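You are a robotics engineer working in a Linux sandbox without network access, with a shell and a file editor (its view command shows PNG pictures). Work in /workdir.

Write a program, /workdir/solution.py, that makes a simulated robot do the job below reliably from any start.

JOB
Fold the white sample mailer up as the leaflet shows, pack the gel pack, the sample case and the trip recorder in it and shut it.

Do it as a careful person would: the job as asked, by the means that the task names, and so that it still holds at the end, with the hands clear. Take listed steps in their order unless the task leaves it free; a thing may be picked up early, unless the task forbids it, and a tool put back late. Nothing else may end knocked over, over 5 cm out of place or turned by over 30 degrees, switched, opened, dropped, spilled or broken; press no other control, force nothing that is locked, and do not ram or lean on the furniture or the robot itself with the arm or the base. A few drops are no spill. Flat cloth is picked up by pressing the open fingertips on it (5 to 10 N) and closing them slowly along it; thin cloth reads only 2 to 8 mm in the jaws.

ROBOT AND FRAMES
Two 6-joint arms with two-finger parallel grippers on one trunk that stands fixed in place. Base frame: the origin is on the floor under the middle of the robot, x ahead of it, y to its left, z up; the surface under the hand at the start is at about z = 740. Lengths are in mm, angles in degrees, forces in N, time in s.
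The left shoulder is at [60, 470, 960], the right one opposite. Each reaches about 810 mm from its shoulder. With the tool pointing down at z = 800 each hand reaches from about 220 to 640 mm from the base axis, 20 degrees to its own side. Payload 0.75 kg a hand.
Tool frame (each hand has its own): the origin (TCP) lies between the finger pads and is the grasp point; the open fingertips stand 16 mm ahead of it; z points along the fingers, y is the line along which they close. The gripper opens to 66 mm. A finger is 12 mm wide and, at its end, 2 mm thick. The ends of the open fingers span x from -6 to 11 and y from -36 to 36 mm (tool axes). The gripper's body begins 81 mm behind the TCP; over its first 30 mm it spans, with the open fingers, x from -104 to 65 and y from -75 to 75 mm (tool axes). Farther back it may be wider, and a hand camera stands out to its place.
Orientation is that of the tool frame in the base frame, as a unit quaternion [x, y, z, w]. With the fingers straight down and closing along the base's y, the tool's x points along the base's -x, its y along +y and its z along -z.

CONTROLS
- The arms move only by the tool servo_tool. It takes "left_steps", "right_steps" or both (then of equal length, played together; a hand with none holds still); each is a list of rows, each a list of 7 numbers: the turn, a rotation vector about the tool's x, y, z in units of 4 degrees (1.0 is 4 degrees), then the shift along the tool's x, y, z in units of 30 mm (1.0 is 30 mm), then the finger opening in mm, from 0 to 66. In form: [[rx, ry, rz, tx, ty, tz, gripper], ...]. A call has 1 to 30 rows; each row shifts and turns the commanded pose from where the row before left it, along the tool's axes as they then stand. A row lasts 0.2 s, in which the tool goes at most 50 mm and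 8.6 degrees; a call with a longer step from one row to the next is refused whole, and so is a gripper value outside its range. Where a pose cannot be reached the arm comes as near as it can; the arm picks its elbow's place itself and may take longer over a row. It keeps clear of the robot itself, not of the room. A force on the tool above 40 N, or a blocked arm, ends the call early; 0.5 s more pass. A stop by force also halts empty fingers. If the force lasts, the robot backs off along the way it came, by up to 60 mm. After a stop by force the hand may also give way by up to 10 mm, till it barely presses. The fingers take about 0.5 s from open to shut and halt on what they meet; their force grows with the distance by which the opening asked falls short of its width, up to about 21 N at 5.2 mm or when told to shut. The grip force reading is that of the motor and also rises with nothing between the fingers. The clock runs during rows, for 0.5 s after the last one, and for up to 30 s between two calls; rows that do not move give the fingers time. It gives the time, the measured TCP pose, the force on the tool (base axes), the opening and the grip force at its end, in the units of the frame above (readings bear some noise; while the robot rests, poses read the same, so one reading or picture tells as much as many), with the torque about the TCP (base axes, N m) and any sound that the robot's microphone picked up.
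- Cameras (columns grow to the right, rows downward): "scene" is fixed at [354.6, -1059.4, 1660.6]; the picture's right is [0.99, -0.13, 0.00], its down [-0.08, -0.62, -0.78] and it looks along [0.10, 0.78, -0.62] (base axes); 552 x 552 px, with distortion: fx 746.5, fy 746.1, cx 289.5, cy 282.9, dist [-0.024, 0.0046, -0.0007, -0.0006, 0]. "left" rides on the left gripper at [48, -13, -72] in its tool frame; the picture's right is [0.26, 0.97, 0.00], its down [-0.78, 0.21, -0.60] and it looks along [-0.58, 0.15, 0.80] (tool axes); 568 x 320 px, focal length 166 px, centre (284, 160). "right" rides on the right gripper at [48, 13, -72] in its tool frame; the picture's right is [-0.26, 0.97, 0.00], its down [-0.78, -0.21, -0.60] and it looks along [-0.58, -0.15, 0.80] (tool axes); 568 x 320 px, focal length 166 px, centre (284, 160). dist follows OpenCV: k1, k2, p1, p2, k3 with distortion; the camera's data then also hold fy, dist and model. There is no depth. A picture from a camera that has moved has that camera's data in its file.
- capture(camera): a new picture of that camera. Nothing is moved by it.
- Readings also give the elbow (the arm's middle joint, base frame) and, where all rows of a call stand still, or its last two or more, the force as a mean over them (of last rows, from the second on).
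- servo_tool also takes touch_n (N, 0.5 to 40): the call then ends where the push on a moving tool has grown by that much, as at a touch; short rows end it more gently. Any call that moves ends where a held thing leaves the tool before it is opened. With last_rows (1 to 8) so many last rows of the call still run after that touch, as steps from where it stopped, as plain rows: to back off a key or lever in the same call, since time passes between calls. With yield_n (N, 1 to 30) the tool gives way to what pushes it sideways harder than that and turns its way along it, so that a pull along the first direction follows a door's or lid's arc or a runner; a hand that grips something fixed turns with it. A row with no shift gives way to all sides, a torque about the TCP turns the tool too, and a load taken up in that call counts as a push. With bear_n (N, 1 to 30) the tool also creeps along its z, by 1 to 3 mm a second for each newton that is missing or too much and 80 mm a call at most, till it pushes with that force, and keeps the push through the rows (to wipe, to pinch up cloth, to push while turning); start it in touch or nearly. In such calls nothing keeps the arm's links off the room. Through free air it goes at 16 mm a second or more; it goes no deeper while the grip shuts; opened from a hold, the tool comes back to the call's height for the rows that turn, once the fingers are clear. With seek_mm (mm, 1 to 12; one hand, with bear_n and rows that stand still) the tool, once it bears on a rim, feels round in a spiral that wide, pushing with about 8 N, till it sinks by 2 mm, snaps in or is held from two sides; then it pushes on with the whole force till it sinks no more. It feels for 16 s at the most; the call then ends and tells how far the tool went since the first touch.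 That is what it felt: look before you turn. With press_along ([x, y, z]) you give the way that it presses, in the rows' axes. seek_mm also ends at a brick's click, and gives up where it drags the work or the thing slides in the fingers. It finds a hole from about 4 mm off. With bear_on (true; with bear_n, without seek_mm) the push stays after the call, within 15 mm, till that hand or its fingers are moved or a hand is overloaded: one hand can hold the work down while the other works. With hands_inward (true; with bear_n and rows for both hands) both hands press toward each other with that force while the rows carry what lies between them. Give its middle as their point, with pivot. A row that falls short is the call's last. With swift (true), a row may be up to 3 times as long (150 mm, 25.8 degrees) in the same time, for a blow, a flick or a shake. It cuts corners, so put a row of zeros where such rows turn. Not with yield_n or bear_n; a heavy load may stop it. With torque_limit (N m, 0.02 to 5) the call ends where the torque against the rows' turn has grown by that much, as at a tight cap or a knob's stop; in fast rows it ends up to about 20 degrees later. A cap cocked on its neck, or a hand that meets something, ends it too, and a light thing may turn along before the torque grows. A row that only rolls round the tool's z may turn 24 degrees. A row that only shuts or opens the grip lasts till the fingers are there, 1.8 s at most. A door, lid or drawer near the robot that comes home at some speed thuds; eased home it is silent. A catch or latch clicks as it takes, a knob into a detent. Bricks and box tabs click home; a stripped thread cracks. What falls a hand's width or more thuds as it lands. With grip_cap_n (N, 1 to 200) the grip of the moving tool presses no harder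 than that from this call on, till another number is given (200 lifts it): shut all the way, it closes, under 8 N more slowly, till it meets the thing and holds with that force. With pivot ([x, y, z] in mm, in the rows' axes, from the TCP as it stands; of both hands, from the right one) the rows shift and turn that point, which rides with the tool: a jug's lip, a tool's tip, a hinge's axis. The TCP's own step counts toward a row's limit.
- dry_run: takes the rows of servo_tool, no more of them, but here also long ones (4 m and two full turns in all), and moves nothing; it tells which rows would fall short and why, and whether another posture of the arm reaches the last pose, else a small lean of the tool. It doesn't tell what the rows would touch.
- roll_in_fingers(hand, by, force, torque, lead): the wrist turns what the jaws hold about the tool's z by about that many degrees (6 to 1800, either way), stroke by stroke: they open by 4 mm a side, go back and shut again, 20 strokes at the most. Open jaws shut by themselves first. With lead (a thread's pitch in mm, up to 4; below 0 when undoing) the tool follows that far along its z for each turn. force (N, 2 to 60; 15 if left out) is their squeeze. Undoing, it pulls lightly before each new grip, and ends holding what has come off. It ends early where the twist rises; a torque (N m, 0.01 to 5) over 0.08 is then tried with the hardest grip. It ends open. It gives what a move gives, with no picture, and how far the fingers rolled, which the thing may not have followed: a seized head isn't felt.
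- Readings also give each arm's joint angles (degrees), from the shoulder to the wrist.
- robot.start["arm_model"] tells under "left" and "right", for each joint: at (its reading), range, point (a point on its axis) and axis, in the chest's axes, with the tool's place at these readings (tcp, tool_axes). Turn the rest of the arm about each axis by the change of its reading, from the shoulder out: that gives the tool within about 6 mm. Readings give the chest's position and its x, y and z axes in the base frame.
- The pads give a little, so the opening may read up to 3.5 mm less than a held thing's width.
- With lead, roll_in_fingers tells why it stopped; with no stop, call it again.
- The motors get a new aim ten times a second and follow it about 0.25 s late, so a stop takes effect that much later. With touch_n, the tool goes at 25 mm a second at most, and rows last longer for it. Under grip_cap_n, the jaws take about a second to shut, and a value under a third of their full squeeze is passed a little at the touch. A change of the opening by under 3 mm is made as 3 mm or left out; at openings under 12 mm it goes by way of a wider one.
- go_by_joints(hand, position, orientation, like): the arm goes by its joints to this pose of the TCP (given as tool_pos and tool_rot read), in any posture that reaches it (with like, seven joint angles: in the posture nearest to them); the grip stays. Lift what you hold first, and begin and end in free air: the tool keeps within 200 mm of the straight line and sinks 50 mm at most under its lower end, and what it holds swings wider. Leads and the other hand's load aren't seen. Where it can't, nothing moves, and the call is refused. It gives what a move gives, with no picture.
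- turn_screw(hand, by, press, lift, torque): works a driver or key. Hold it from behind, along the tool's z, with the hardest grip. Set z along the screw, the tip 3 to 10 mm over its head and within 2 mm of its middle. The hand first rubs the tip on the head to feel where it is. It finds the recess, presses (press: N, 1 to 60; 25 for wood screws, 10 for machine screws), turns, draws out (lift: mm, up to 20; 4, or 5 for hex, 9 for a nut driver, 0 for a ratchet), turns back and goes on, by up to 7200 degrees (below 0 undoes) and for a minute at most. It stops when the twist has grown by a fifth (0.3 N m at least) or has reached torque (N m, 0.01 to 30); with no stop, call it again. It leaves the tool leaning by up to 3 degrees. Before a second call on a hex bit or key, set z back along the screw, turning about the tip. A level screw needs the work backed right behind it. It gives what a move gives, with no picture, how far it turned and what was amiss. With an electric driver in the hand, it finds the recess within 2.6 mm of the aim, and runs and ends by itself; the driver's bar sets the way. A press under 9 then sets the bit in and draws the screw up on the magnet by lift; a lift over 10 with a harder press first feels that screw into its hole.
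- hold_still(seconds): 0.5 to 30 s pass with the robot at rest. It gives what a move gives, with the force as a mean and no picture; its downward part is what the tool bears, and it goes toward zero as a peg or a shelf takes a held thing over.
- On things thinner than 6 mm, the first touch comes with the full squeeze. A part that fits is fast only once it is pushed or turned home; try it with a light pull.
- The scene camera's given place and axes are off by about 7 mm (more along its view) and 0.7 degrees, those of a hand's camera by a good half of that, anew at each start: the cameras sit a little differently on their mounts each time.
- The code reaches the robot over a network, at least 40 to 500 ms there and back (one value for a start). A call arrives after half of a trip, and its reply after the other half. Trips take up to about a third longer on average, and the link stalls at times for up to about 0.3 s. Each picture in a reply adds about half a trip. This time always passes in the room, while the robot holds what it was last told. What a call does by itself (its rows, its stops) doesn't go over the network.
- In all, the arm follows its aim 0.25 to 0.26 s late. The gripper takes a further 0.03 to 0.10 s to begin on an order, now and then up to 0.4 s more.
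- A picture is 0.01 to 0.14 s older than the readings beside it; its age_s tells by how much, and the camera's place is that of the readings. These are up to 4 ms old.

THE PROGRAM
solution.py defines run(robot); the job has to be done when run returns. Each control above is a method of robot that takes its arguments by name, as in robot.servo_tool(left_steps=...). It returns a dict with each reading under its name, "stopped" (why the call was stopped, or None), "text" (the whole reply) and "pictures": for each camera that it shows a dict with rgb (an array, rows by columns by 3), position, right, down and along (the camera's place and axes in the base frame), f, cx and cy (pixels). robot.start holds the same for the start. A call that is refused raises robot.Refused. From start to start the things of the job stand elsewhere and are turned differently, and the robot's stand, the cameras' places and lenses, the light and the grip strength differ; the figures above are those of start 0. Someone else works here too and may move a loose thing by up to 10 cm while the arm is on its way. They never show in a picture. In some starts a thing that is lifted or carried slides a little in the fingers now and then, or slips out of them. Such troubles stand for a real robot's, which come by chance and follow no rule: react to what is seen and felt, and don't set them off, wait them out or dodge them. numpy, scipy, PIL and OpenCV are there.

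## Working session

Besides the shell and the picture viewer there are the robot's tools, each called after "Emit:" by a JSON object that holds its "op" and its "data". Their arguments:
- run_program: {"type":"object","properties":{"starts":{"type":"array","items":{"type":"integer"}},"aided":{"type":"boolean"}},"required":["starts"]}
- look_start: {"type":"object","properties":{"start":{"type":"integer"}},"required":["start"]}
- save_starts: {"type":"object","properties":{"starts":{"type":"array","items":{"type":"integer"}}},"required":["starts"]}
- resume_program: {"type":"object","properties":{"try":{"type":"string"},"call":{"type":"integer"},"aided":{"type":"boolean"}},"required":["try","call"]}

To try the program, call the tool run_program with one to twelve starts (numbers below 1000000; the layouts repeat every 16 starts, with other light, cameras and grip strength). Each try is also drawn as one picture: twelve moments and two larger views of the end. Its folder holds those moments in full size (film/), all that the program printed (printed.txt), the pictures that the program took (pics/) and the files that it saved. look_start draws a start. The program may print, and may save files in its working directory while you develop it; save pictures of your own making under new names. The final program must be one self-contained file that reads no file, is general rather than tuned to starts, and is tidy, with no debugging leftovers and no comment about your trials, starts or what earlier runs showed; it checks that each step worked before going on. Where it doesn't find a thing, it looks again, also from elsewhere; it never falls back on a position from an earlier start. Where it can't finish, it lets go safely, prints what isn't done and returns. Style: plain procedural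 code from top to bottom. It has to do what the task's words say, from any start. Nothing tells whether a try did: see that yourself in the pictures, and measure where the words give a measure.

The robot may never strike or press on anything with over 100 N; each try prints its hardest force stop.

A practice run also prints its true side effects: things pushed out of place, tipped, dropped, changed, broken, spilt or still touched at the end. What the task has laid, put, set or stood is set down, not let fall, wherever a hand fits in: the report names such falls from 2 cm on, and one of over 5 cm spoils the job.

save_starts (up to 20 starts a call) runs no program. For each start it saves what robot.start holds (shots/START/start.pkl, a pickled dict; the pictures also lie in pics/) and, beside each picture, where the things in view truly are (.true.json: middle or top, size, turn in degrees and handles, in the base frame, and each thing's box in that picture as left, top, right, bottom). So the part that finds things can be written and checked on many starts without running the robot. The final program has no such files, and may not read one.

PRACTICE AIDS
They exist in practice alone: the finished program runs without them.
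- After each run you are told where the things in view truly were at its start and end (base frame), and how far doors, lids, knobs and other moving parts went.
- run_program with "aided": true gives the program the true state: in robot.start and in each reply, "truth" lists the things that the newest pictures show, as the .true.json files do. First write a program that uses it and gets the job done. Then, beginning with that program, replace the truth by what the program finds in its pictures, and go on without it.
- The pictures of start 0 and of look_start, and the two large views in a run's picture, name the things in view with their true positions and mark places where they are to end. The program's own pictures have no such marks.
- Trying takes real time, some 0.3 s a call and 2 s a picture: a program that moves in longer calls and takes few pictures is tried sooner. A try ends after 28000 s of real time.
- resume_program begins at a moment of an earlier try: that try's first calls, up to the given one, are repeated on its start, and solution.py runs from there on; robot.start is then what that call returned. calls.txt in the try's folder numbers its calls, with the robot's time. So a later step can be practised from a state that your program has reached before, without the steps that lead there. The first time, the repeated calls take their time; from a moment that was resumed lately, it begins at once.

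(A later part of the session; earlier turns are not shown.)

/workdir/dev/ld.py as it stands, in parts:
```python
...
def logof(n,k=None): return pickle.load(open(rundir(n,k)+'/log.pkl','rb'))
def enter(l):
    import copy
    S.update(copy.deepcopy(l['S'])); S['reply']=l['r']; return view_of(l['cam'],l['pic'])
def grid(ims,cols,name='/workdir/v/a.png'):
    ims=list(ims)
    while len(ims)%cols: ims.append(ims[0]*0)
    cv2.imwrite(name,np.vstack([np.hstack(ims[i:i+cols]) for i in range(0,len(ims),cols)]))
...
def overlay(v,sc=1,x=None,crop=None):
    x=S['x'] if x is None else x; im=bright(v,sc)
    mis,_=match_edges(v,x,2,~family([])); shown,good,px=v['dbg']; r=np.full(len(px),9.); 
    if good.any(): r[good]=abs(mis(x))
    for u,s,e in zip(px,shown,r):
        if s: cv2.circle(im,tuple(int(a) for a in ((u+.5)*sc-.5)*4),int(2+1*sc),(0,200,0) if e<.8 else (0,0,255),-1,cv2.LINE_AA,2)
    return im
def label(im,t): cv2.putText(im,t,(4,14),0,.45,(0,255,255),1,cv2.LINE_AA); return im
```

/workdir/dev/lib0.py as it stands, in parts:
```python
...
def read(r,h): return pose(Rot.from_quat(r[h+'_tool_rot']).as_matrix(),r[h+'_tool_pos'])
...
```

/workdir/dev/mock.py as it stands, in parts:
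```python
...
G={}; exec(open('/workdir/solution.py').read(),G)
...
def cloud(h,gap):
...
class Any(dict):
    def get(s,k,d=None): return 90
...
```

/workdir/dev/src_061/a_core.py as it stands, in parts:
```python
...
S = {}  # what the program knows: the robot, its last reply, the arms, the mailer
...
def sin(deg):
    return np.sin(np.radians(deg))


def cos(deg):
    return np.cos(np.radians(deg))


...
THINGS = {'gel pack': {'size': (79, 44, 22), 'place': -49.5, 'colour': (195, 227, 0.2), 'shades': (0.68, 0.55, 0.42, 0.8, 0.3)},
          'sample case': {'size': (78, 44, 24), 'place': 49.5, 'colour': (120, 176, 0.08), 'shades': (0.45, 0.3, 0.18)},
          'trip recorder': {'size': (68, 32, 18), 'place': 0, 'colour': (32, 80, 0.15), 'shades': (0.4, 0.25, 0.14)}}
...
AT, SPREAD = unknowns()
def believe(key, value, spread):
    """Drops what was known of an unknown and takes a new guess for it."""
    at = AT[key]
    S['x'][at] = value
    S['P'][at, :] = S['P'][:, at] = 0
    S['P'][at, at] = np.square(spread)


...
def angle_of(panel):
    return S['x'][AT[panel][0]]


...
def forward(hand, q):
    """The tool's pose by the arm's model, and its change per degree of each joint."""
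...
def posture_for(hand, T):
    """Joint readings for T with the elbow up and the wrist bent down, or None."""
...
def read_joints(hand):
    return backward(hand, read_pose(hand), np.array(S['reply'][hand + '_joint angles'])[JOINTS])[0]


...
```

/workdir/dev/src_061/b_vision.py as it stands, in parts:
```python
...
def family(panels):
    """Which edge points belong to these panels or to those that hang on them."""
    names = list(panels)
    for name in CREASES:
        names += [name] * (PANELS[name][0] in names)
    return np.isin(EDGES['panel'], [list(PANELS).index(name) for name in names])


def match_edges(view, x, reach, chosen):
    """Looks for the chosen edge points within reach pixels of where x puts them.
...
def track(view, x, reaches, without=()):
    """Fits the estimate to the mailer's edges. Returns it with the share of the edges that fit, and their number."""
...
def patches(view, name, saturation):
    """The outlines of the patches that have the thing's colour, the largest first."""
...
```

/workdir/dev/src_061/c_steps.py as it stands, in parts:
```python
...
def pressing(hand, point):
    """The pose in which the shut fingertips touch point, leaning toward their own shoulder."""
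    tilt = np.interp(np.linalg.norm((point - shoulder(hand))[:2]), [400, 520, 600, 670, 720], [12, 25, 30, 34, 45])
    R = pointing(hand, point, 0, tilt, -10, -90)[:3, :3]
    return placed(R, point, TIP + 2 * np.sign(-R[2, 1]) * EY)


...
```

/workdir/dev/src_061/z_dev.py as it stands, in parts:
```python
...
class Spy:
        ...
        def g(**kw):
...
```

```bash
cd /workdir && ls runs/061_start7; grep -n "^ *7[5-8]\b\|^ *29[5-9]\b" runs/061_start7/calls.txt | cut -c1-400; awk '/^294 survey/{f=1} /MARK flap/{f=0} f' runs/061_start7/dbg.txt | cut -c1-150; for k in 0 1 2 3 4 5 6; do echo == $k; awk '/MARK wings/{f=1} /MARK flap/{f=0} f' runs/061_start$k/dbg.txt | grep "lift\|survey l flap" | sed 's/ l w.*| at//' | cut -c1-110; done
```

```text
calls.txt
dbg.txt
film
film.png
log.pkl
mark_cal.pkl
mark_clear.pkl
mark_down.pkl
mark_ears.pkl
mark_flap.pkl
mark_front.pkl
mark_laid.pkl
mark_sides.pkl
mark_wings.pkl
pics
printed.txt
solution.py
75:75 190.6 s servo_tool
76:76 193.7 s servo_tool
77:77 198.1 s servo_tool
78:78 200.7 s servo_tool
295:295 885.4 s servo_tool
296:296 888.5 s servo_tool
297:297 890.5 s servo_tool
298:298 893.0 s servo_tool
299:299 894.3 s servo_tool
294 survey l err 2.8 -2.2 -0.4 
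297 push l w 33.4 -0.4 -0.4 | at 32.3 0.0 -0.3 | F 12 0 3 g6.1 | 420 -42 1 t0 
298 lift l w 30.3 -0.4 13.6 | at -6.1 17.1 21.6 | F 0 0 -6 g0.0 | 419 -41 1 t0 
299 STOP stopped in row 3 (right hand): the force on the tool passed its limit at 40 N (the reading break_crease<fold_panel<fold_wings_and_flap
301 survey l flap err 3.0 -0.4 -0.4 flap 12/0
304 push l w 30.2 -0.2 0.0 | at 31.2 -1.4 0.1 | F 6 -4 0 g0.6 | 418 -43 0 t0 
305 arc41 l w 19.6 0.0 15.4 | at 5.9 4.2 23.5 | F 1 0 -6 g0.0 | 418 -43 0 t0 
306 arc95 l w -0.7 0.0 24.9 | at -11.4 7.1 27.2 | F 4 7 4 g0.1 | 418 -43 0 t0 
307 held l w -0.7 0.0 24.9 | at -12.0 5.6 27.4 | F 3 4 2 g0.0 | 418 -43 0 t0 
308 off l w 14.0 249.7 61.6 | at 14.8 249.4 63.0 | F 3 0 -3 g0.0 | 418 -43 0 t0 
310 survey l flap err 2.8 -0.1 -0.4 flap 16/0
313 arc41 l w 19.6 0.0 15.4 | at 6.4 3.0 23.4 | F 0 1 -5 g0.0 | 418 -43 0 t0 
314 arc95 l w -0.7 0.0 24.9 | at -10.7 6.3 26.7 | F 5 7 3 g0.1 | 418 -43 0 t0 
315 held l w -0.7 0.0 24.9 | at -11.5 5.3 26.2 | F 2 4 3 g0.1 | 418 -43 0 t0 
316 off l w 14.0 249.7 61.6 | at 15.4 250.0 61.9 | F 3 0 -2 g0.1 | 418 -43 0 t0 
318 survey l flap err 3.5 -2.2 -0.2 
321 push l w 34.0 -0.8 -1.0 | at 32.5 -0.3 -0.7 | F 10 -1 0 g5.7 | 418 -43 0 t0 
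322 lift l w 30.9 -0.8 13.0 | at 24.4 -3.0 18.4 | F 13 0 -5 g5.4 | 416 -45 -1 t0 flap=34.5
325 survey l flap err 4.0 -2.1 -0.1 
328 arc41 l w 19.6 0.0 15.4 | at 19.3 -4.1 19.3 | F 5 0 -8 g2.6 | 416 -46 -1 t0 flap=45.7
329 arc95 l w -0.7 0.0 24.9 | at -0.6 -3.7 27.3 | F 9 6 4 g1.2 | 416 -46 -1 t0 flap=89.8
330 held l w -0.7 0.0 24.9 | at -2.8 -3.5 27.2 | F 7 5 3 g1.4 | 416 -46 -1 t0 flap=94.7 sR=87.3
331 off l w 14.0 249.7 61.6 | at 16.0 249.7 61.3 | F 1 0 -2 g0.1 | 416 -46 -1 t0 flap=53.8
333 survey l flap err 4.2 -1.8 0.1 flap 58/53
== 0
294 lift -7.9 16.7 22.7 | F 0 0 -6 g0.1 | 426 -47 -1 t0 flap=2.9
297 survey l flap err -2.7 2.3 0.6 
301 lift 24.2 -3.9 18.6 | F 11 -1 -6 g4.6 | 425 -49 -2 t0 flap=35.1
304 survey l flap err -2.8 3.4 0.7 flap 22/17
313 survey l flap err -2.9 3.8 0.7 flap 55/52
== 1
291 lift -2.9 13.8 20.9 | F -1 1 -5 g0.1 | 419 -39 -1 t0 flap=5.2
294 survey l flap err 2.4 -2.1 0.1 flap 10/5
303 survey l flap err 1.8 -2.1 -0.1 flap 54/51
== 2
302 lift -7.3 17.0 20.9 | F -1 0 -5 g0.0 | 431 -41 0 t0 flap=3.4
305 survey l flap err -10.2 -1.3 -0.1 
309 lift 24.2 -2.7 17.3 | F 11 0 -5 g4.9 | 430 -42 0 t0 flap=36.9
312 survey l flap err -10.7 -0.6 -0.2 flap 27/23
320 survey l flap err -10.1 -1.2 0.0 flap 55/50
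== 3
286 lift -6.6 16.9 22.9 | F 0 0 -6 g0.1 | 423 -43 0 t0 flap=4.8
289 survey l flap err -1.5 -1.3 -0.2 
293 lift 22.8 -1.8 20.1 | F 11 0 -3 g4.5 | 422 -44 -1 t0 flap=42.8
296 survey l flap err -0.7 -0.4 -0.0 flap 29/26
304 survey l flap err -1.0 0.4 -0.2 flap 56/52
== 4
315 lift -7.3 18.5 21.2 | F -1 2 -6 g0.0 | 426 -52 0 t0 flap=3.1
318 survey l flap err -1.6 3.9 0.4 flap 0/3
322 lift 26.8 -2.1 17.9 | F 13 0 -5 g5.8 | 425 -52 0 t0 flap=34.7
325 survey l flap err -1.4 4.1 0.4 
333 survey l flap err -1.1 4.3 0.5 flap 57/53
== 5
332 lift 1.2 10.0 21.4 | F -1 0 -6 g0.0 | 422 -44 -1 t0 flap=4.8
335 survey l flap err -0.7 -0.2 -0.1 
339 lift 20.1 -2.7 21.7 | F 8 -2 -3 g2.6 | 420 -45 -1 t0 flap=48.4
342 survey l flap err -0.2 -0.1 -0.2 flap 33/30
350 survey l flap err -0.7 0.2 -0.4 flap 57/53
== 6
273 lift -8.0 17.6 22.3 | F -3 0 -6 g0.0 | 419 -43 -1 t0 flap=4.5
276 survey l flap err 2.5 3.8 0.1 flap 1/4
280 lift 21.8 -1.9 20.5 | F 10 0 -3 g4.0 | 417 -45 -1 t0 flap=43.0
283 survey l flap err 2.6 5.6 0.1 flap 24/20
291 survey l flap err 3.4 5.2 0.3 flap 56/50
```

```bash
cd /workdir && cat dev/mock.py
```

```text
"""kinematic mock: python3 dev/mock.py [start]; prints hand-hand clearance and lowest body point"""
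import sys,pickle,json,copy,os,numpy as np
from scipy.spatial import cKDTree
G={}; exec(open('/workdir/solution.py').read(),G)
k=int(sys.argv[1]) if len(sys.argv)>1 else 1
def box(x,y,z,s=12):
    g=[np.linspace(a,b,int((b-a)/s)+2) for a,b in (x,y,z)]
    return np.stack(np.meshgrid(*g),-1).reshape(-1,3)
def cloud(h,gap):
    sy=-13 if h=='left' else 13
    body=[box((-32,32),(-76,76),(-100,-72)),box((-38,25),(-30,30),(-215,-100)),box((-122,-40),(-24,24),(-138,-104)),box((32,67),(sy-13,sy+13),(-90,-62))]
    f=[]
    for s in(1,-1):
        for z in np.arange(16,-72,-6):
            t=min((16-z)/56,1)
            for x in np.linspace(-1-24*t,9+21*t,4):
                for y in (8*t,2+25*t): f.append((x,s*(gap/2+y),z))
    return np.vstack(body),np.array(f)
class Mock:
    class Refused(Exception): pass
    def __init__(s):
        s.start=pickle.load(open(f'/workdir/shots/{k}/start.pkl','rb'))
        t=json.load(open(f'/workdir/shots/{k}/pics/000_scene.true.json')); s.start['truth']=t['things'] if isinstance(t,dict) else t
        s.r=copy.deepcopy(s.start); s.T={h:G['pose'](G['Rotation'].from_quat(s.r[h+'_tool_rot']).as_matrix(),s.r[h+'_tool_pos']) for h in('left','right')}; s.n=0
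    def put(s,h,T,q=None):
        J=np.array(s.r[h+'_joint angles']); s.T[h]=T
        J[G['JOINTS']],e=G['backward'](h,T,J[G['JOINTS']] if q is None else q)
        s.r[h+'_joint angles']=list(J); s.r[h+'_tool_pos']=list(T[:3,3]); s.r[h+'_tool_rot']=list(G['Rotation'].from_matrix(T[:3,:3]).as_quat())
    def servo_tool(s,**kw):
        n=max(len(kw.get(h+'_steps',[])) for h in s.T); assert n<=30; near=999; low=999; far=0; pitch=99; s.n+=1
        for i in range(n):
            P={}
            for h in s.T:
                rows=kw.get(h+'_steps')
                if rows:
                    r=np.array(rows[i]); assert np.linalg.norm(r[:3])*4<=8.6 and np.linalg.norm(r[3:6])*30<=50 and 0<=r[6]<=66,r
                    s.put(h,s.T[h]@G['twist'](np.r_[r[3:6]*30,r[:3]*4])); s.r[h+'_finger_gap']=r[6]; pitch=min(pitch,s.r[h+'_joint angles'][5])
        if pitch<12: print('   !! call',G['S']['robot'].n,'pitch %d'%pitch)
        s.r['time_s']+=0.2*n+0.5
        return copy.copy(s.r)
    def hold_still(s,seconds): return copy.copy(s.r)
    def capture(s,camera): return {'pictures':{camera:s.start['pictures'][camera]},'truth':s.start['truth']}
os.makedirs('/tmp/mock',exist_ok=True); os.chdir('/tmp/mock')
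_loc=G['locate']; _res=G['restore']
G['locate']=lambda v,far=0,swing=0,panels=(): True
TH={}
for f in __import__('glob').glob(f'/workdir/shots/{k}/pics/000_*.true.json'):
    t=json.load(open(f)); TH.update({a['name']:a for a in (t['things'] if isinstance(t,dict) else t)})
TH.setdefault('trip recorder',dict(centre=[450,-300],yaw=0))
def spot(v,n):
    P=G['S']['things'].get(n); t=TH[n]
    return P if P is not None else G['pose'](G['turn']([0,0,1],t['yaw']+90),[*t['centre'][:2],740])
G['spot_thing']=spot; G['holds']=lambda h,n:True; G['grip_as_seen']=lambda h,n,g:g
_bel=G['believe']
def believe(key,v,s):
    if key=='mailer' and list(v)==[400,0,0]: m=TH['white sample mailer']; v=[*m['centre'][:2],m['yaw']]
    if key in('left side','right side') and v==86:
        for e in(' front ear',' back ear'): _bel(key[:-5]+e,-25,1)
    _bel(key,v,s)
G['believe']=believe
_pt=G['press_tabs_home']
def pt(h): G['S']['clicks']=2; _pt(h)
G['press_tabs_home']=pt; G['find_fingers']=lambda v:0; G['view_of']=lambda c,p:{}
def restore(robot,path):
    _res(robot,path); S=G['S']
    for h in robot.T: robot.put(h,S[h]['command'],S[h]['q']); robot.r[h+'_finger_gap']=S[h]['gap']
    S['reply']=copy.copy(robot.r)
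_tb=G['take_bearings']; G['take_bearings']=lambda h:None
G['leaflet_foot']=lambda v:[714,648,624,678,650,660,642,660,720,663,625,696,633,663,762,660][k%16]
_bc=G['break_crease']
def bc(*a): _bc(*a); return True
G['break_crease']=bc
G['restore']=restore; G['sh']=lambda *a,**k:None; G['cheat']=lambda:None; G['MOCK']=True
class Any(dict):
    def get(s,k,d=None): return 90
    def __missing__(s,k): return 90

_drive=G['drive']; SEEN={}
def card():
    out=[]
    for n,T in G['panel_poses'](G['S']['x']).items():
        o=np.array(G['PANELS'][n][3],float); g=np.stack(np.meshgrid(*[np.linspace(a,b,int((b-a)/5)+2) for a,b in zip(o.min(0)+.1,o.max(0)-.1)]),-1).reshape(-1,2)
        g=g[G['inside'](g,o)]; out.append(G['apply'](G['mailer']()@T,np.c_[g,np.full(len(g),1.5)]))
    return cKDTree(np.vstack(out))
def drive(plans,rest=2,lead=1):
    S=G['S']; near=low=999; far=0; plat=999; tree=card(); bc=fc=999; who=sys._getframe(1).f_code.co_name
    for i in range(max(map(len,plans.values()))):
        P={}
        for h in G['HANDS']:
            q,_,gap=plans[h][min(i,len(plans[h])-1)] if h in plans else (S[h]['q'],0,S[h]['gap'])
            b,f=cloud(h,gap); P[h]=G['apply'](G['true_pose'](h,q),np.vstack([b,f])); low=min(low,P[h][:len(b),2].min()-740); far=max(far,(P[h][:,0]-0.45*(P[h][:,2]-740)).max())
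            if h in plans:
                d=tree.query(P[h])[0]; bc=min(bc,d[:len(b)].min()); fc=min(fc,d[len(b):].min())
            plat=min(plat,np.maximum(P[h][:,0]-180,P[h][:,2]-850).min())
        near=min(near,cKDTree(P['left']).query(P['right'])[0].min())
    W=G['who']().replace('drive<','')
    if 'shut' in W and 'survey' not in W: bc=fc=99
    if (near<20 or low<25 or far>G['S']['room'] or plat<12 or bc<10 or (who=='travel' and fc<15)) and (near<16 or SEEN.setdefault(W.split('<')[-1]+str(G['S']['robot'].n//12),[G['S']['robot'].n])[0]==G['S']['robot'].n): print('   !! call',S['robot'].n+1,G['who']().replace('drive<',''),'hands %d low %d leaflet %d platform %d body-card %d fingers-card %d'%(near,low,far,plat,bc,fc))
    ok=_drive(plans,rest,lead); r=S['reply']
    for h in G['HANDS']:
        T=G['forward'](h,S[h]['q'])[0]; r[h+'_tool_pos']=list(T[:3,3]); r[h+'_tool_rot']=list(G['Rotation'].from_matrix(T[:3,:3]).as_quat())
    return ok
G['drive']=drive
m=Mock(); G['run'](m); print('time',round(m.r['time_s']),'calls',m.n)
```

```bash
cd /workdir && python3 - <<'E'
s=open('dev/mock.py').read()
s=s.replace("""    W=G['who']().replace('drive<','')
""","""    W=G['who']().replace('drive<','')
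    if os.environ.get('CMD') and any(np.linalg.norm(p[-1][1][:2])>3 for p in plans.values()):
        n2=999
        for i in range(max(map(len,plans.values()))):
            P={}
            for h in G['HANDS']:
                q,f,gap=plans[h][min(i,len(plans[h])-1)] if h in plans else (S[h]['q'],0,S[h]['gap'])
                if h in plans and np.linalg.norm(f*[1,1,0])>0 and f[2]>-15: q=q+G['give'](h,q,f)
                P[h]=G['apply'](G['true_pose'](h,q),np.vstack(cloud(h,gap)))
            n2=min(n2,cKDTree(P['left']).query(P['right'])[0].min())
        if n2<25: print('   cmd',S['robot'].n+1,W,'hands %d -> %d'%(near,n2))
""")
open('dev/mock.py','w').write(s)
E
CMD=1 python3 dev/mock.py 7 | grep -v pitch
```

```text
   cmd 224 touch_edge<break_crease<bc hands 55 -> 19
   cmd 225 break_crease<bc<fold_panel hands 51 -> 14
   cmd 246 touch_edge<break_crease<bc hands 55 -> 19
   cmd 247 break_crease<bc<fold_panel hands 51 -> 14
   !! call 273 press_down<hold<hold_and_look hands 169 low 36 leaflet 456 platform 85 body-card 6 fingers-card 1
   !! call 277 touch_edge<break_crease<bc hands 29 low 36 leaflet 508 platform 150 body-card 6 fingers-card 1
   cmd 278 touch_edge<break_crease<bc hands 26 -> 4
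   cmd 279 break_crease<bc<fold_panel hands 21 -> 2
   !! call 279 break_crease<bc<fold_panel hands 21 low 36 leaflet 505 platform 150 body-card 6 fingers-card 0
   !! call 286 fold_over<fold_panel<fold_wings_and_flap hands 63 low 28 leaflet 517 platform 150 body-card 6 fingers-card 0
   !! call 289 fold_over<fold_panel<fold_wings_and_flap hands 48 low 36 leaflet 509 platform 150 body-card 6 fingers-card 1
   !! call 364 push_lid<raise_back hands 19 low 29 leaflet 506 platform 176 body-card 51 fingers-card 0
   cmd 447 tuck_flap<shut hands 56 -> 22
cal:19 clear:68 laid:102 sides:146 ears:206 wings:260 flap:292 front:313 down:327 rolled:347 open:372 gel:392 case:412 packed:431 shut:458
time 1048 calls 375
```

```bash
cd /workdir && for k in 0 1 2 3 4 5 6 7; do echo == $k; awk '/MARK ears/{f=1} /MARK wings/{f=0} f' runs/061_start$k/dbg.txt | grep "lift\|held\|survey . [lr]" | sed 's/ w .*| at//; s/| [0-9]* [-0-9]* [-0-9]* t/t/; s/err [-0-9.]* [-0-9.]* [-0-9.]*//' | grep -v "wing *$" | cut -c1-90; done; python3 - <<'E'
exec(open('/workdir/dev/ld.py').read())
L=logof(61,7)
for l in L:
    if l['n'] in (294,301,310): print(l['n'],l['r']['right_wrist_force'],l['r']['left_wrist_force'])
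E
```

```text
== 0
233 lift l 28.4 -2.3 14.0 | F 8 -6 -5 g5.9 t0 wL=22.5
236 survey l left wing  wL 0/3
242 held l -28.8 7.2 10.2 | F 4 9 4 g0.0 t0 
255 lift r 32.0 1.0 7.0 | F 11 1 -7 g6.4 t0 wR=13.3
256 lift r -20.2 -31.2 24.9 | F -1 1 -7 g0.1 t0 wR=2.3
263 lift r 23.9 1.0 19.2 | F 8 3 -3 g4.0 t0 wR=43.1
271 held r -30.0 -6.6 11.9 | F 2 -4 5 g0.1 t0 wR=161.2
== 1
224 lift l 8.1 9.7 18.3 | F 0 -3 -6 g0.0 t0 wL=4.1
227 survey l left wing  wL 0/3
231 lift l 25.1 -0.3 18.6 | F 10 -2 -1 g2.8 t0 wL=42.3
239 held l -29.4 7.1 12.1 | F 5 8 5 g0.0 t0 
252 lift r 31.5 0.6 9.1 | F 11 3 -7 g6.1 t0 wR=17.6
253 lift r -23.3 -35.7 25.4 | F -7 4 -4 g0.0 t0 wR=5.2
260 lift r 7.6 -7.2 22.7 | F 3 3 -5 g3.0 t0 wR=74.1
268 held r -29.1 -6.2 10.9 | F 5 -9 5 g0.1 t0 wR=162.3
== 2
242 lift l -25.1 36.3 21.4 | F -2 -1 -4 g0.0 t0 wL=1.1
249 lift l 27.9 -1.6 16.4 | F 12 0 -4 g5.2 t0 wL=32.4
252 survey l left wing  wL 24/21
257 held l -28.8 6.4 11.8 | F 4 7 5 g0.0 t0 wL=159.0
270 lift r 29.8 0.7 12.1 | F 10 2 -7 g6.4 t0 wR=21.5
279 held r -30.0 -7.1 10.8 | F 5 -8 4 g0.1 t0 wR=162.8
== 3
225 lift l 31.0 -0.6 12.4 | F 12 -1 -6 g6.2 t0 wL=20.9
234 held l -29.6 7.4 10.1 | F 4 8 4 g0.0 t0 wL=165.7
247 lift r 31.4 1.3 9.6 | F 8 8 -8 g6.7 t0 wR=17.9
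248 lift r -26.3 -38.7 22.1 | F -4 2 -5 g0.1 t0 wR=5.2
255 lift r 26.5 0.0 16.5 | F 10 0 -3 g5.5 t0 wR=37.9
263 held r -29.9 -7.9 10.2 | F 5 -8 5 g0.1 t0 wR=163.9
== 4
248 lift l 31.3 -2.3 10.8 | F 6 -8 -8 g6.6 t0 wL=18.2
249 lift l -17.8 29.3 23.3 | F 0 0 -6 g0.2 t0 wL=4.7
256 lift l 5.8 11.2 23.1 | F 3 -3 -3 g2.6 t0 wL=78.2
264 held l -30.0 7.0 12.1 | F 5 9 5 g0.3 t0 
277 lift r 27.5 4.0 16.5 | F 0 9 -6 g0.1 t0 wR=12.3
280 survey r right wing  wR 2/5
284 lift r 3.9 -8.1 26.6 | F 5 0 -4 g2.1 t0 wR=86.0
287 survey r right wing  wR 46/49
292 held r -27.5 -4.7 11.3 | F 2 -2 3 g0.0 t0 wR=164.2
== 5
259 lift l -21.2 35.4 21.6 | F -2 0 -5 g0.1 t0 
266 lift l 28.9 -2.0 17.2 | F 11 -2 -3 g5.6 t0 wL=31.6
274 held l -29.7 7.0 11.2 | F 2 5 5 g0.0 t0 wL=163.0
287 lift r -20.8 -33.8 21.9 | F -4 0 -4 g0.1 t0 
294 lift r -21.6 -35.0 23.2 | F -4 2 -5 g0.2 t0 wR=2.8
301 lift r 6.0 -10.1 24.7 | F 3 4 -5 g2.8 t0 wR=81.1
309 held r -27.6 -6.2 12.3 | F 5 -9 5 g0.0 t0 wR=161.7
== 6
219 lift l 31.1 -0.6 12.4 | F 12 0 -5 g6.8 t0 wL=22.4
228 held l -29.1 8.1 10.8 | F 4 8 5 g0.1 t0 wL=161.8
241 lift r 31.9 2.9 10.5 | F 11 3 -7 g5.9 t0 wR=19.3
242 lift r 19.3 2.6 28.1 | F 5 7 -1 g2.3 t0 wR=55.8
250 held r -29.9 -6.3 10.2 | F 3 -6 4 g0.0 t0 wR=164.8
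== 7
237 lift l 31.4 -0.2 9.6 | F 13 0 -7 g6.8 t0 wL=18.2
238 lift l -17.3 28.9 25.1 | F 0 0 -7 g0.1 t0 wL=3.8
245 lift l 3.4 13.1 22.5 | F 5 0 -7 g1.8 t0 wL=83.1
253 held l -29.9 6.7 12.2 | F 4 8 5 g0.1 t0 wL=161.7
266 lift r 30.5 2.5 13.0 | F 11 3 -6 g5.7 t0 wR=24.7
275 held r -29.6 -7.9 10.6 | F 4 -8 6 g0.0 t0 wR=162.8
294 [1.7, 3.1, 20.0] [2.3, -1.9, -0.1]
301 [-0.5, -1.0, 0.7] [3.1, -3.2, -0.3]
310 [-1.7, -4.4, 17.3] [1.8, -2.0, -1.8]
```

```bash
cd /workdir && grep -h "STOP" runs/061_start7/printed.txt | head -3; python3 - <<'E'
exec(open('/workdir/dev/ld.py').read())
L=logof(61,7)
l=[l for l in L if l['n']==73][0]; enter(l)
for p in ([323.7,94.8,743],[400,160,743],[492.4,151.6,743]):
    q=posture_for('left',pressing('left',np.array(p))); J=forward('left',q)[1]
    A=np.vstack([np.degrees(J[:3])/1000,J[3:]]); G=np.linalg.inv(A.T)
    print(q, np.abs(G[:3]).sum(1), np.linalg.norm(G[:3],axis=0))
l=[l for l in L if l['n']==294][0]; enter(l)
q=read_joints('right'); J=forward('right',q)[1];A=np.vstack([np.degrees(J[:3])/1000,J[3:]]); G=np.linalg.inv(A.T)
print(q, np.abs(G[:3]).sum(1), np.linalg.norm(G[:3],axis=0))
E
ls runs/061_start7/film runs/061_start7/pics | head -30
```

```text
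77 STOP stopped in row 18 (left hand): the force on the tool passed its limit at 40 N (the reading slide_stroke<lay_blank<fold_sides
299 STOP stopped in row 3 (right hand): the force on the tool passed its limit at 40 N (the reading break_crease<fold_panel<fold_wings_and_flap
377 STOP stopped in row 5 (right hand): the held thing left the tool; the commanded pose is now the squeeze_inner_wall<roll_front
[ 53.2  32.4 109.2   6.7  22.9  69.7] [11.2 12.9  6.6] [2.5 3.3 4.4 1.9 3.3 4.1]
[ 40.8  32.4 109.1   6.9  22.7  69.6] [11.1 12.7  6.6] [2.5 3.3 4.4 2.  3.3 4.2]
[34.4 40.1 95.6 12.5 21.5 64.5] [10.7 14.1  7. ] [2.2 3.3 4.9 2.9 3.3 4.6]
[55.8 56.1 64.3 12.8 27.  68.7] [12.6 19.   5.6] [1.8 4.1 7.4 2.8 4.1 4. ]
runs/061_start7/film:
00_0s.png
01_42s.png
02_76s.png
03_132s.png
04_188s.png
05_269s.png
06_376s.png
07_524s.png
08_692s.png
09_857s.png
10_1005s.png
11_1157s.png

runs/061_start7/pics:
000_left.json
000_left.png
000_right.json
000_right.png
000_scene.json
000_scene.png
004_left.json
004_left.png
006_left.json
006_left.png
009_left.json
009_left.png
012_left.json
012_left.png
017_right.json
```

```bash
cd /workdir && cat > dev/t14.py <<'E'
exec(open('/workdir/dev/ld.py').read())
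ims=[]
for k,n in ((0,490),(1,482),(2,489),(3,477),(4,508),(5,521)):
    l=[l for l in logof(61,k) if l['n']==n][0]; v=enter(l)
    im=overlay(v,2)[:520,200:900]
    ims.append(label(im,'%d %d'%(k,n)))
grid(ims,2)
E
python3 dev/t14.py
```

```text
(no output)
```

View /workdir/v/a.png

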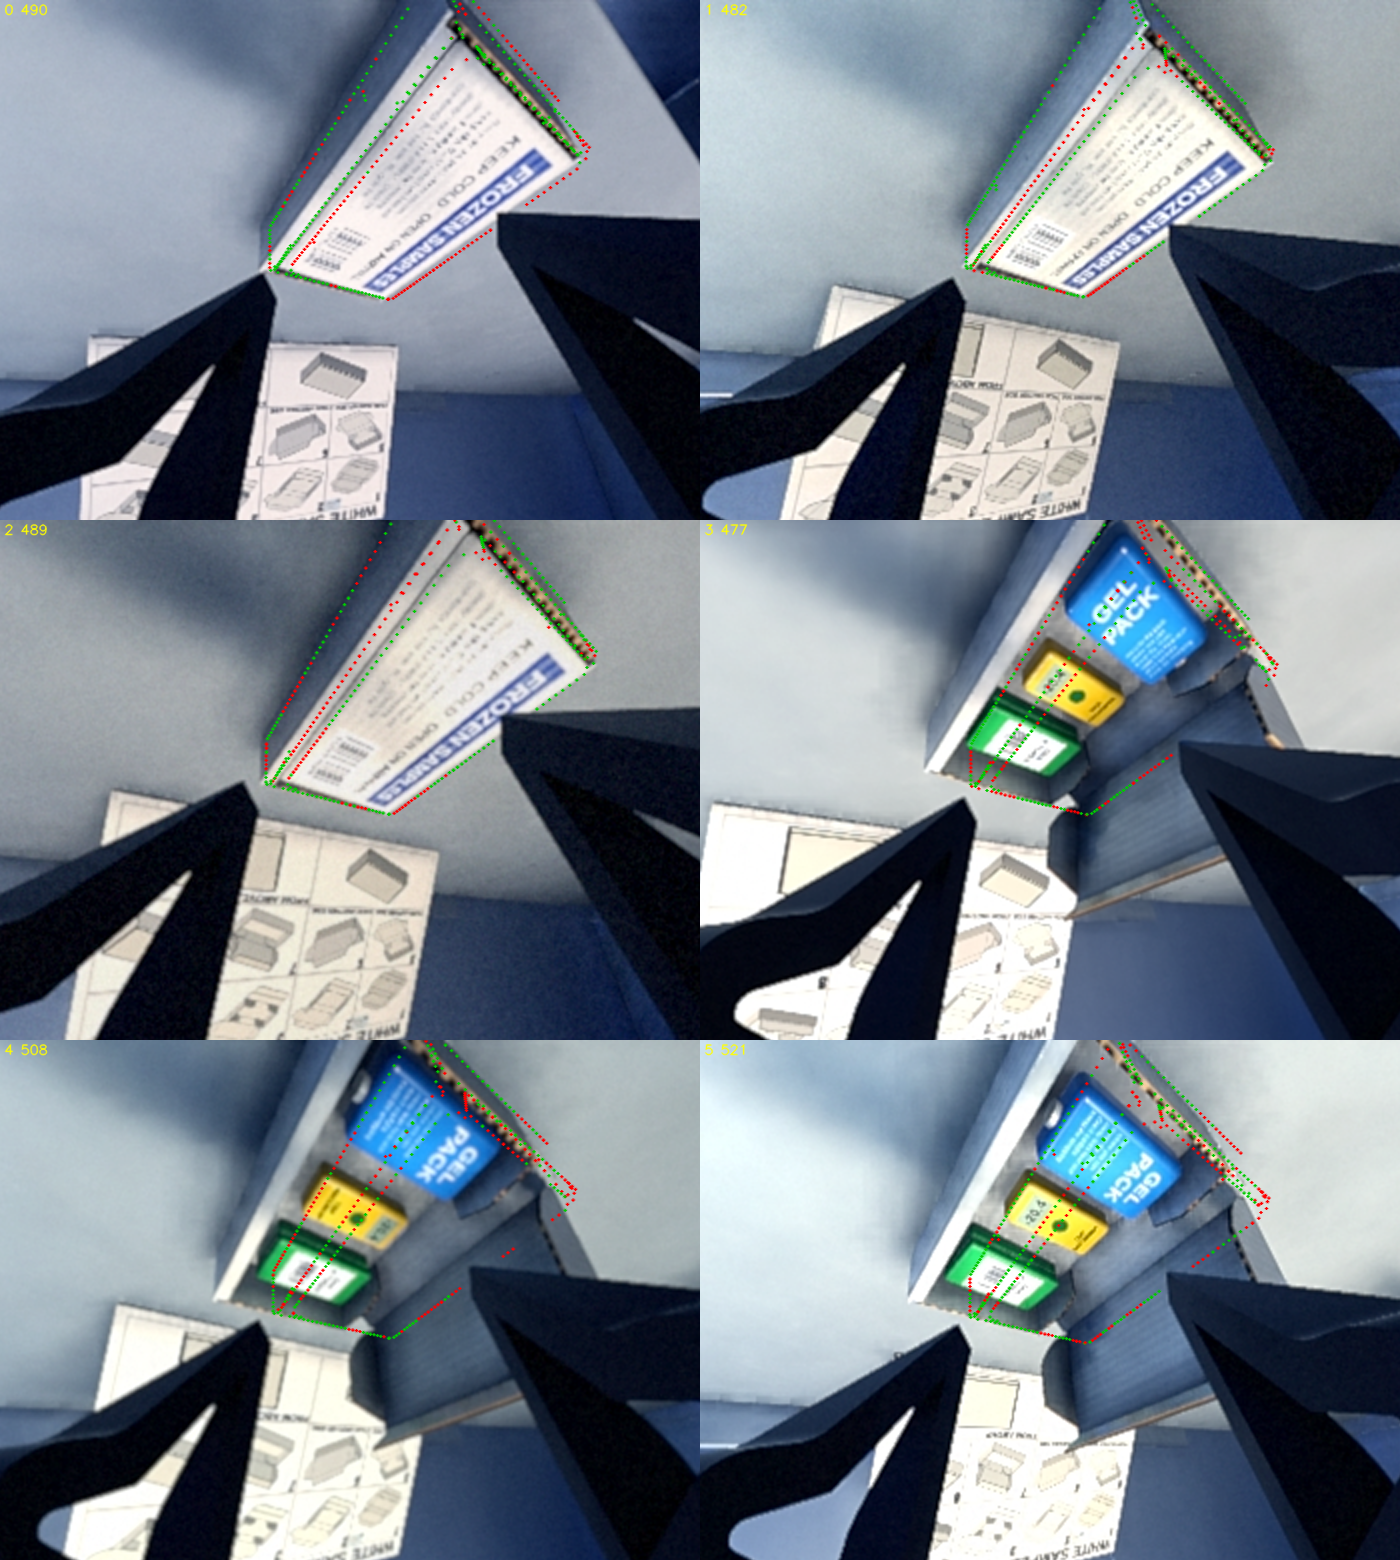

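```bash
cd /workdir && cat > dev/t15.py <<'E'
exec(open('/workdir/dev/ld.py').read())
for k,ns in ((0,(490,492,494)),(1,(482,484)),(2,(489,)),(3,(453,477,479)),(4,(484,508,510)),(5,(521,523)),(6,(460,462))):
  for l in logof(61,k):
    if l['n'] not in ns: continue
    v=enter(l); S['robot']=type('R',(),{'n':l['n']})
    areas={name[:4]:[max([int(cv2.contourArea(p)) for p in patches(v,name,s)]+[0]) for s in THINGS[name]['shades'][:2]] for name in THINGS}
    out=''
    if k<3:
        for panel,a in (('back wall',87.5),('lid',93),('flap',85)): believe(panel,a,0.1)
        ok=_locate(v,panels=('lid',)); out=(ok,v['res'],round(angle_of('lid'),1), v.get('scan',{}).get('lid',(0,np.zeros(1)))[1][26:44])
    print(k,l['n'],areas,out)
E
python3 dev/t15.py
```

```text
0 490 {'gel ': [8889, 14938], 'samp': [0, 0], 'trip': [0, 0]} (True, [(0.76, 164)], np.float64(91.1), array([-0.6, -1.4, -3. ,  1.1,  1. ,  9.7,  2.4,  3.3,  3. ,  3.6,  6.2,  5.9,  5.4,  3.3,  0.1, -0.1, -0.4,  0.4], dtype=float32))
0 492 {'gel ': [11420, 21052], 'samp': [0, 0], 'trip': [0, 0]} (True, [(0.91, 174)], np.float64(45.3), array([-1.2, -1.8,  2.1, -0.2, -0.7,  6.1, -0.7, -0.2, -0.4, -0.7, -0.5,  0.1, -0.2,  0.2, -0.3,  0.1,  0.1,  0.1], dtype=float32))
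0 494 {'gel ': [1469, 6936], 'samp': [0, 0], 'trip': [0, 0]} (True, [(0.78, 174)], np.float64(69.5), array([3.5, 7.3, 5.7, 7.2, 1.7, 1.9, 1.8, 2.3, 2.4, 1.7, 1.7, 2.2, 4.7, 5.1, 5.3, 3.9, 2.4, 2.2], dtype=float32))
1 482 {'gel ': [6175, 11844], 'samp': [0, 0], 'trip': [0, 0]} (True, [(0.85, 181)], np.float64(91.7), array([-0.7,  4.6,  6.8,  1.2,  0.9,  7.5,  0.4,  2.1,  3.1,  4. ,  5.1,  5.9,  4.3,  5.3,  4.8,  3.3,  1.7,  3.9], dtype=float32))
1 484 {'gel ': [6154, 11542], 'samp': [0, 0], 'trip': [0, 0]} (True, [(0.83, 182)], np.float64(95.9), array([-0.4,  5.2,  4.4,  1.6,  1.5,  8.6,  1.3,  2. ,  3.1,  4.2,  4.8,  4.9,  4.1,  6.6,  4.6,  3.1,  2.1,  3.1], dtype=float32))
2 489 {'gel ': [1421, 6137], 'samp': [0, 0], 'trip': [0, 0]} (True, [(0.91, 181)], np.float64(95.5), array([-4.6, -1. ,  4.4, -3.7, -2. ,  5.3,  1.1, -3.2, -2.3, -1.4,  0.8,  2.5,  2.2,  2.7,  1.8,  2.3,  2.7,  0.9], dtype=float32))
3 453 {'gel ': [4918, 9217], 'samp': [517, 595], 'trip': [693, 931]} 
3 477 {'gel ': [4756, 9248], 'samp': [754, 827], 'trip': [985, 1263]} 
3 479 {'gel ': [8582, 13912], 'samp': [19, 22], 'trip': [0, 0]} 
4 484 {'gel ': [4378, 8823], 'samp': [521, 606], 'trip': [693, 886]} 
4 508 {'gel ': [5128, 9606], 'samp': [778, 867], 'trip': [978, 1124]} 
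4 510 {'gel ': [14761, 20156], 'samp': [463, 552], 'trip': [664, 852]} 
5 521 {'gel ': [2206, 5751], 'samp': [766, 858], 'trip': [891, 1025]} 
5 523 {'gel ': [10018, 15716], 'samp': [427, 514], 'trip': [580, 712]} 
6 460 {'gel ': [5698, 11546], 'samp': [801, 837], 'trip': [867, 957]} 
6 462 {'gel ': [7268, 12994], 'samp': [818, 874], 'trip': [786, 884]} 
```

```bash
cd /workdir && cat > dev/t16.py <<'E'
"""true vs false fit scores"""
exec(open('/workdir/dev/ld.py').read())
import sys
rng=np.random.default_rng(0)
def quality(v,x,without):
    mis,st=match_edges(v,x,2,~family(without)); r=np.full(len(st),9.); g=st>0.04
    if g.sum()<3: return 0,0,0
    r[g]=abs(mis(x)); ok=r<0.8
    return ok.mean(), np.mean(ok&(st>0.1)), np.mean(ok*np.minimum(st,0.25))/0.25
rows=[]
for k in eval(sys.argv[1]):
  L=[l for l in logof(61,k) if 'survey' in l['tag'] and 'panels' in l and l['cam']!='scene']
  for l in L[:-3:2]:
    v=enter(l); p=l['panels']; x0=S['x'].copy()
    x,P,sh_,n=track(v,x0,(12,8,5,3,2,2),p); q=quality(v,x,p); F=[]
    for t in range(2):
        a=rng.uniform(0,360); d=rng.uniform(30,90); S['x']=x0.copy(); S['x'][AT['mailer']]+=[d*cos(a),d*sin(a),0]
        y,P,s2,n2=track(v,S['x'].copy(),(12,8,5,3,2,2),p)
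        if np.linalg.norm((y-x)[:2])>8 and n2>=40: F.append(quality(v,y,p))
    rows.append((k,l['n'],l['tag'].split('<')[-1],q,np.max(F,0) if F else (0,0,0)))
T=np.array([r[3] for r in rows]);F=np.array([r[4] for r in rows]); np.set_printoptions(precision=2)
print(len(T)); print('true',np.percentile(T,[0,5,25,50],axis=0).T); print('false',np.percentile(F,[50,75,95,100],axis=0).T)
for r in sorted(rows,key=lambda r:r[3][2])[:6]: print(r[:3],np.array(r[3]),np.array(r[4]))
for r in sorted(rows,key=lambda r:-r[4][2])[:6]: print(r[:3],np.array(r[3]),np.array(r[4]))
E
time python3 dev/t16.py "range(7)"
```

```text
164
true [[0.12 0.79 0.88 0.91]
 [0.07 0.73 0.83 0.88]
 [0.08 0.68 0.8  0.85]]
false [[0.25 0.35 0.49 0.66]
 [0.12 0.18 0.34 0.57]
 [0.13 0.19 0.32 0.54]]
(2, 94, 'lay_blank') [0.12 0.07 0.08] [0.18 0.06 0.09]
(5, 521, 'shut') [0.62 0.5  0.49] [0.58 0.41 0.4 ]
(3, 477, 'shut') [0.67 0.52 0.51] [0.66 0.57 0.54]
(5, 525, 'shut') [0.7  0.56 0.51] [0.64 0.47 0.46]
(1, 325, 'fold_panel') [0.77 0.68 0.6 ] [0.45 0.2  0.21]
(1, 227, 'fold_panel') [0.67 0.67 0.63] [0.45 0.26 0.25]
(3, 477, 'shut') [0.67 0.52 0.51] [0.66 0.57 0.54]
(5, 525, 'shut') [0.7  0.56 0.51] [0.64 0.47 0.46]
(4, 384, 'roll_front') [0.95 0.92 0.85] [0.55 0.42 0.42]
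(3, 304, 'fold_panel') [0.81 0.74 0.71] [0.6  0.49 0.41]
(5, 521, 'shut') [0.62 0.5  0.49] [0.58 0.41 0.4 ]
(3, 435, 'pack') [0.86 0.84 0.77] [0.48 0.39 0.37]
real	1m25.850s
user	1m49.909s
sys	0m0.279s
```

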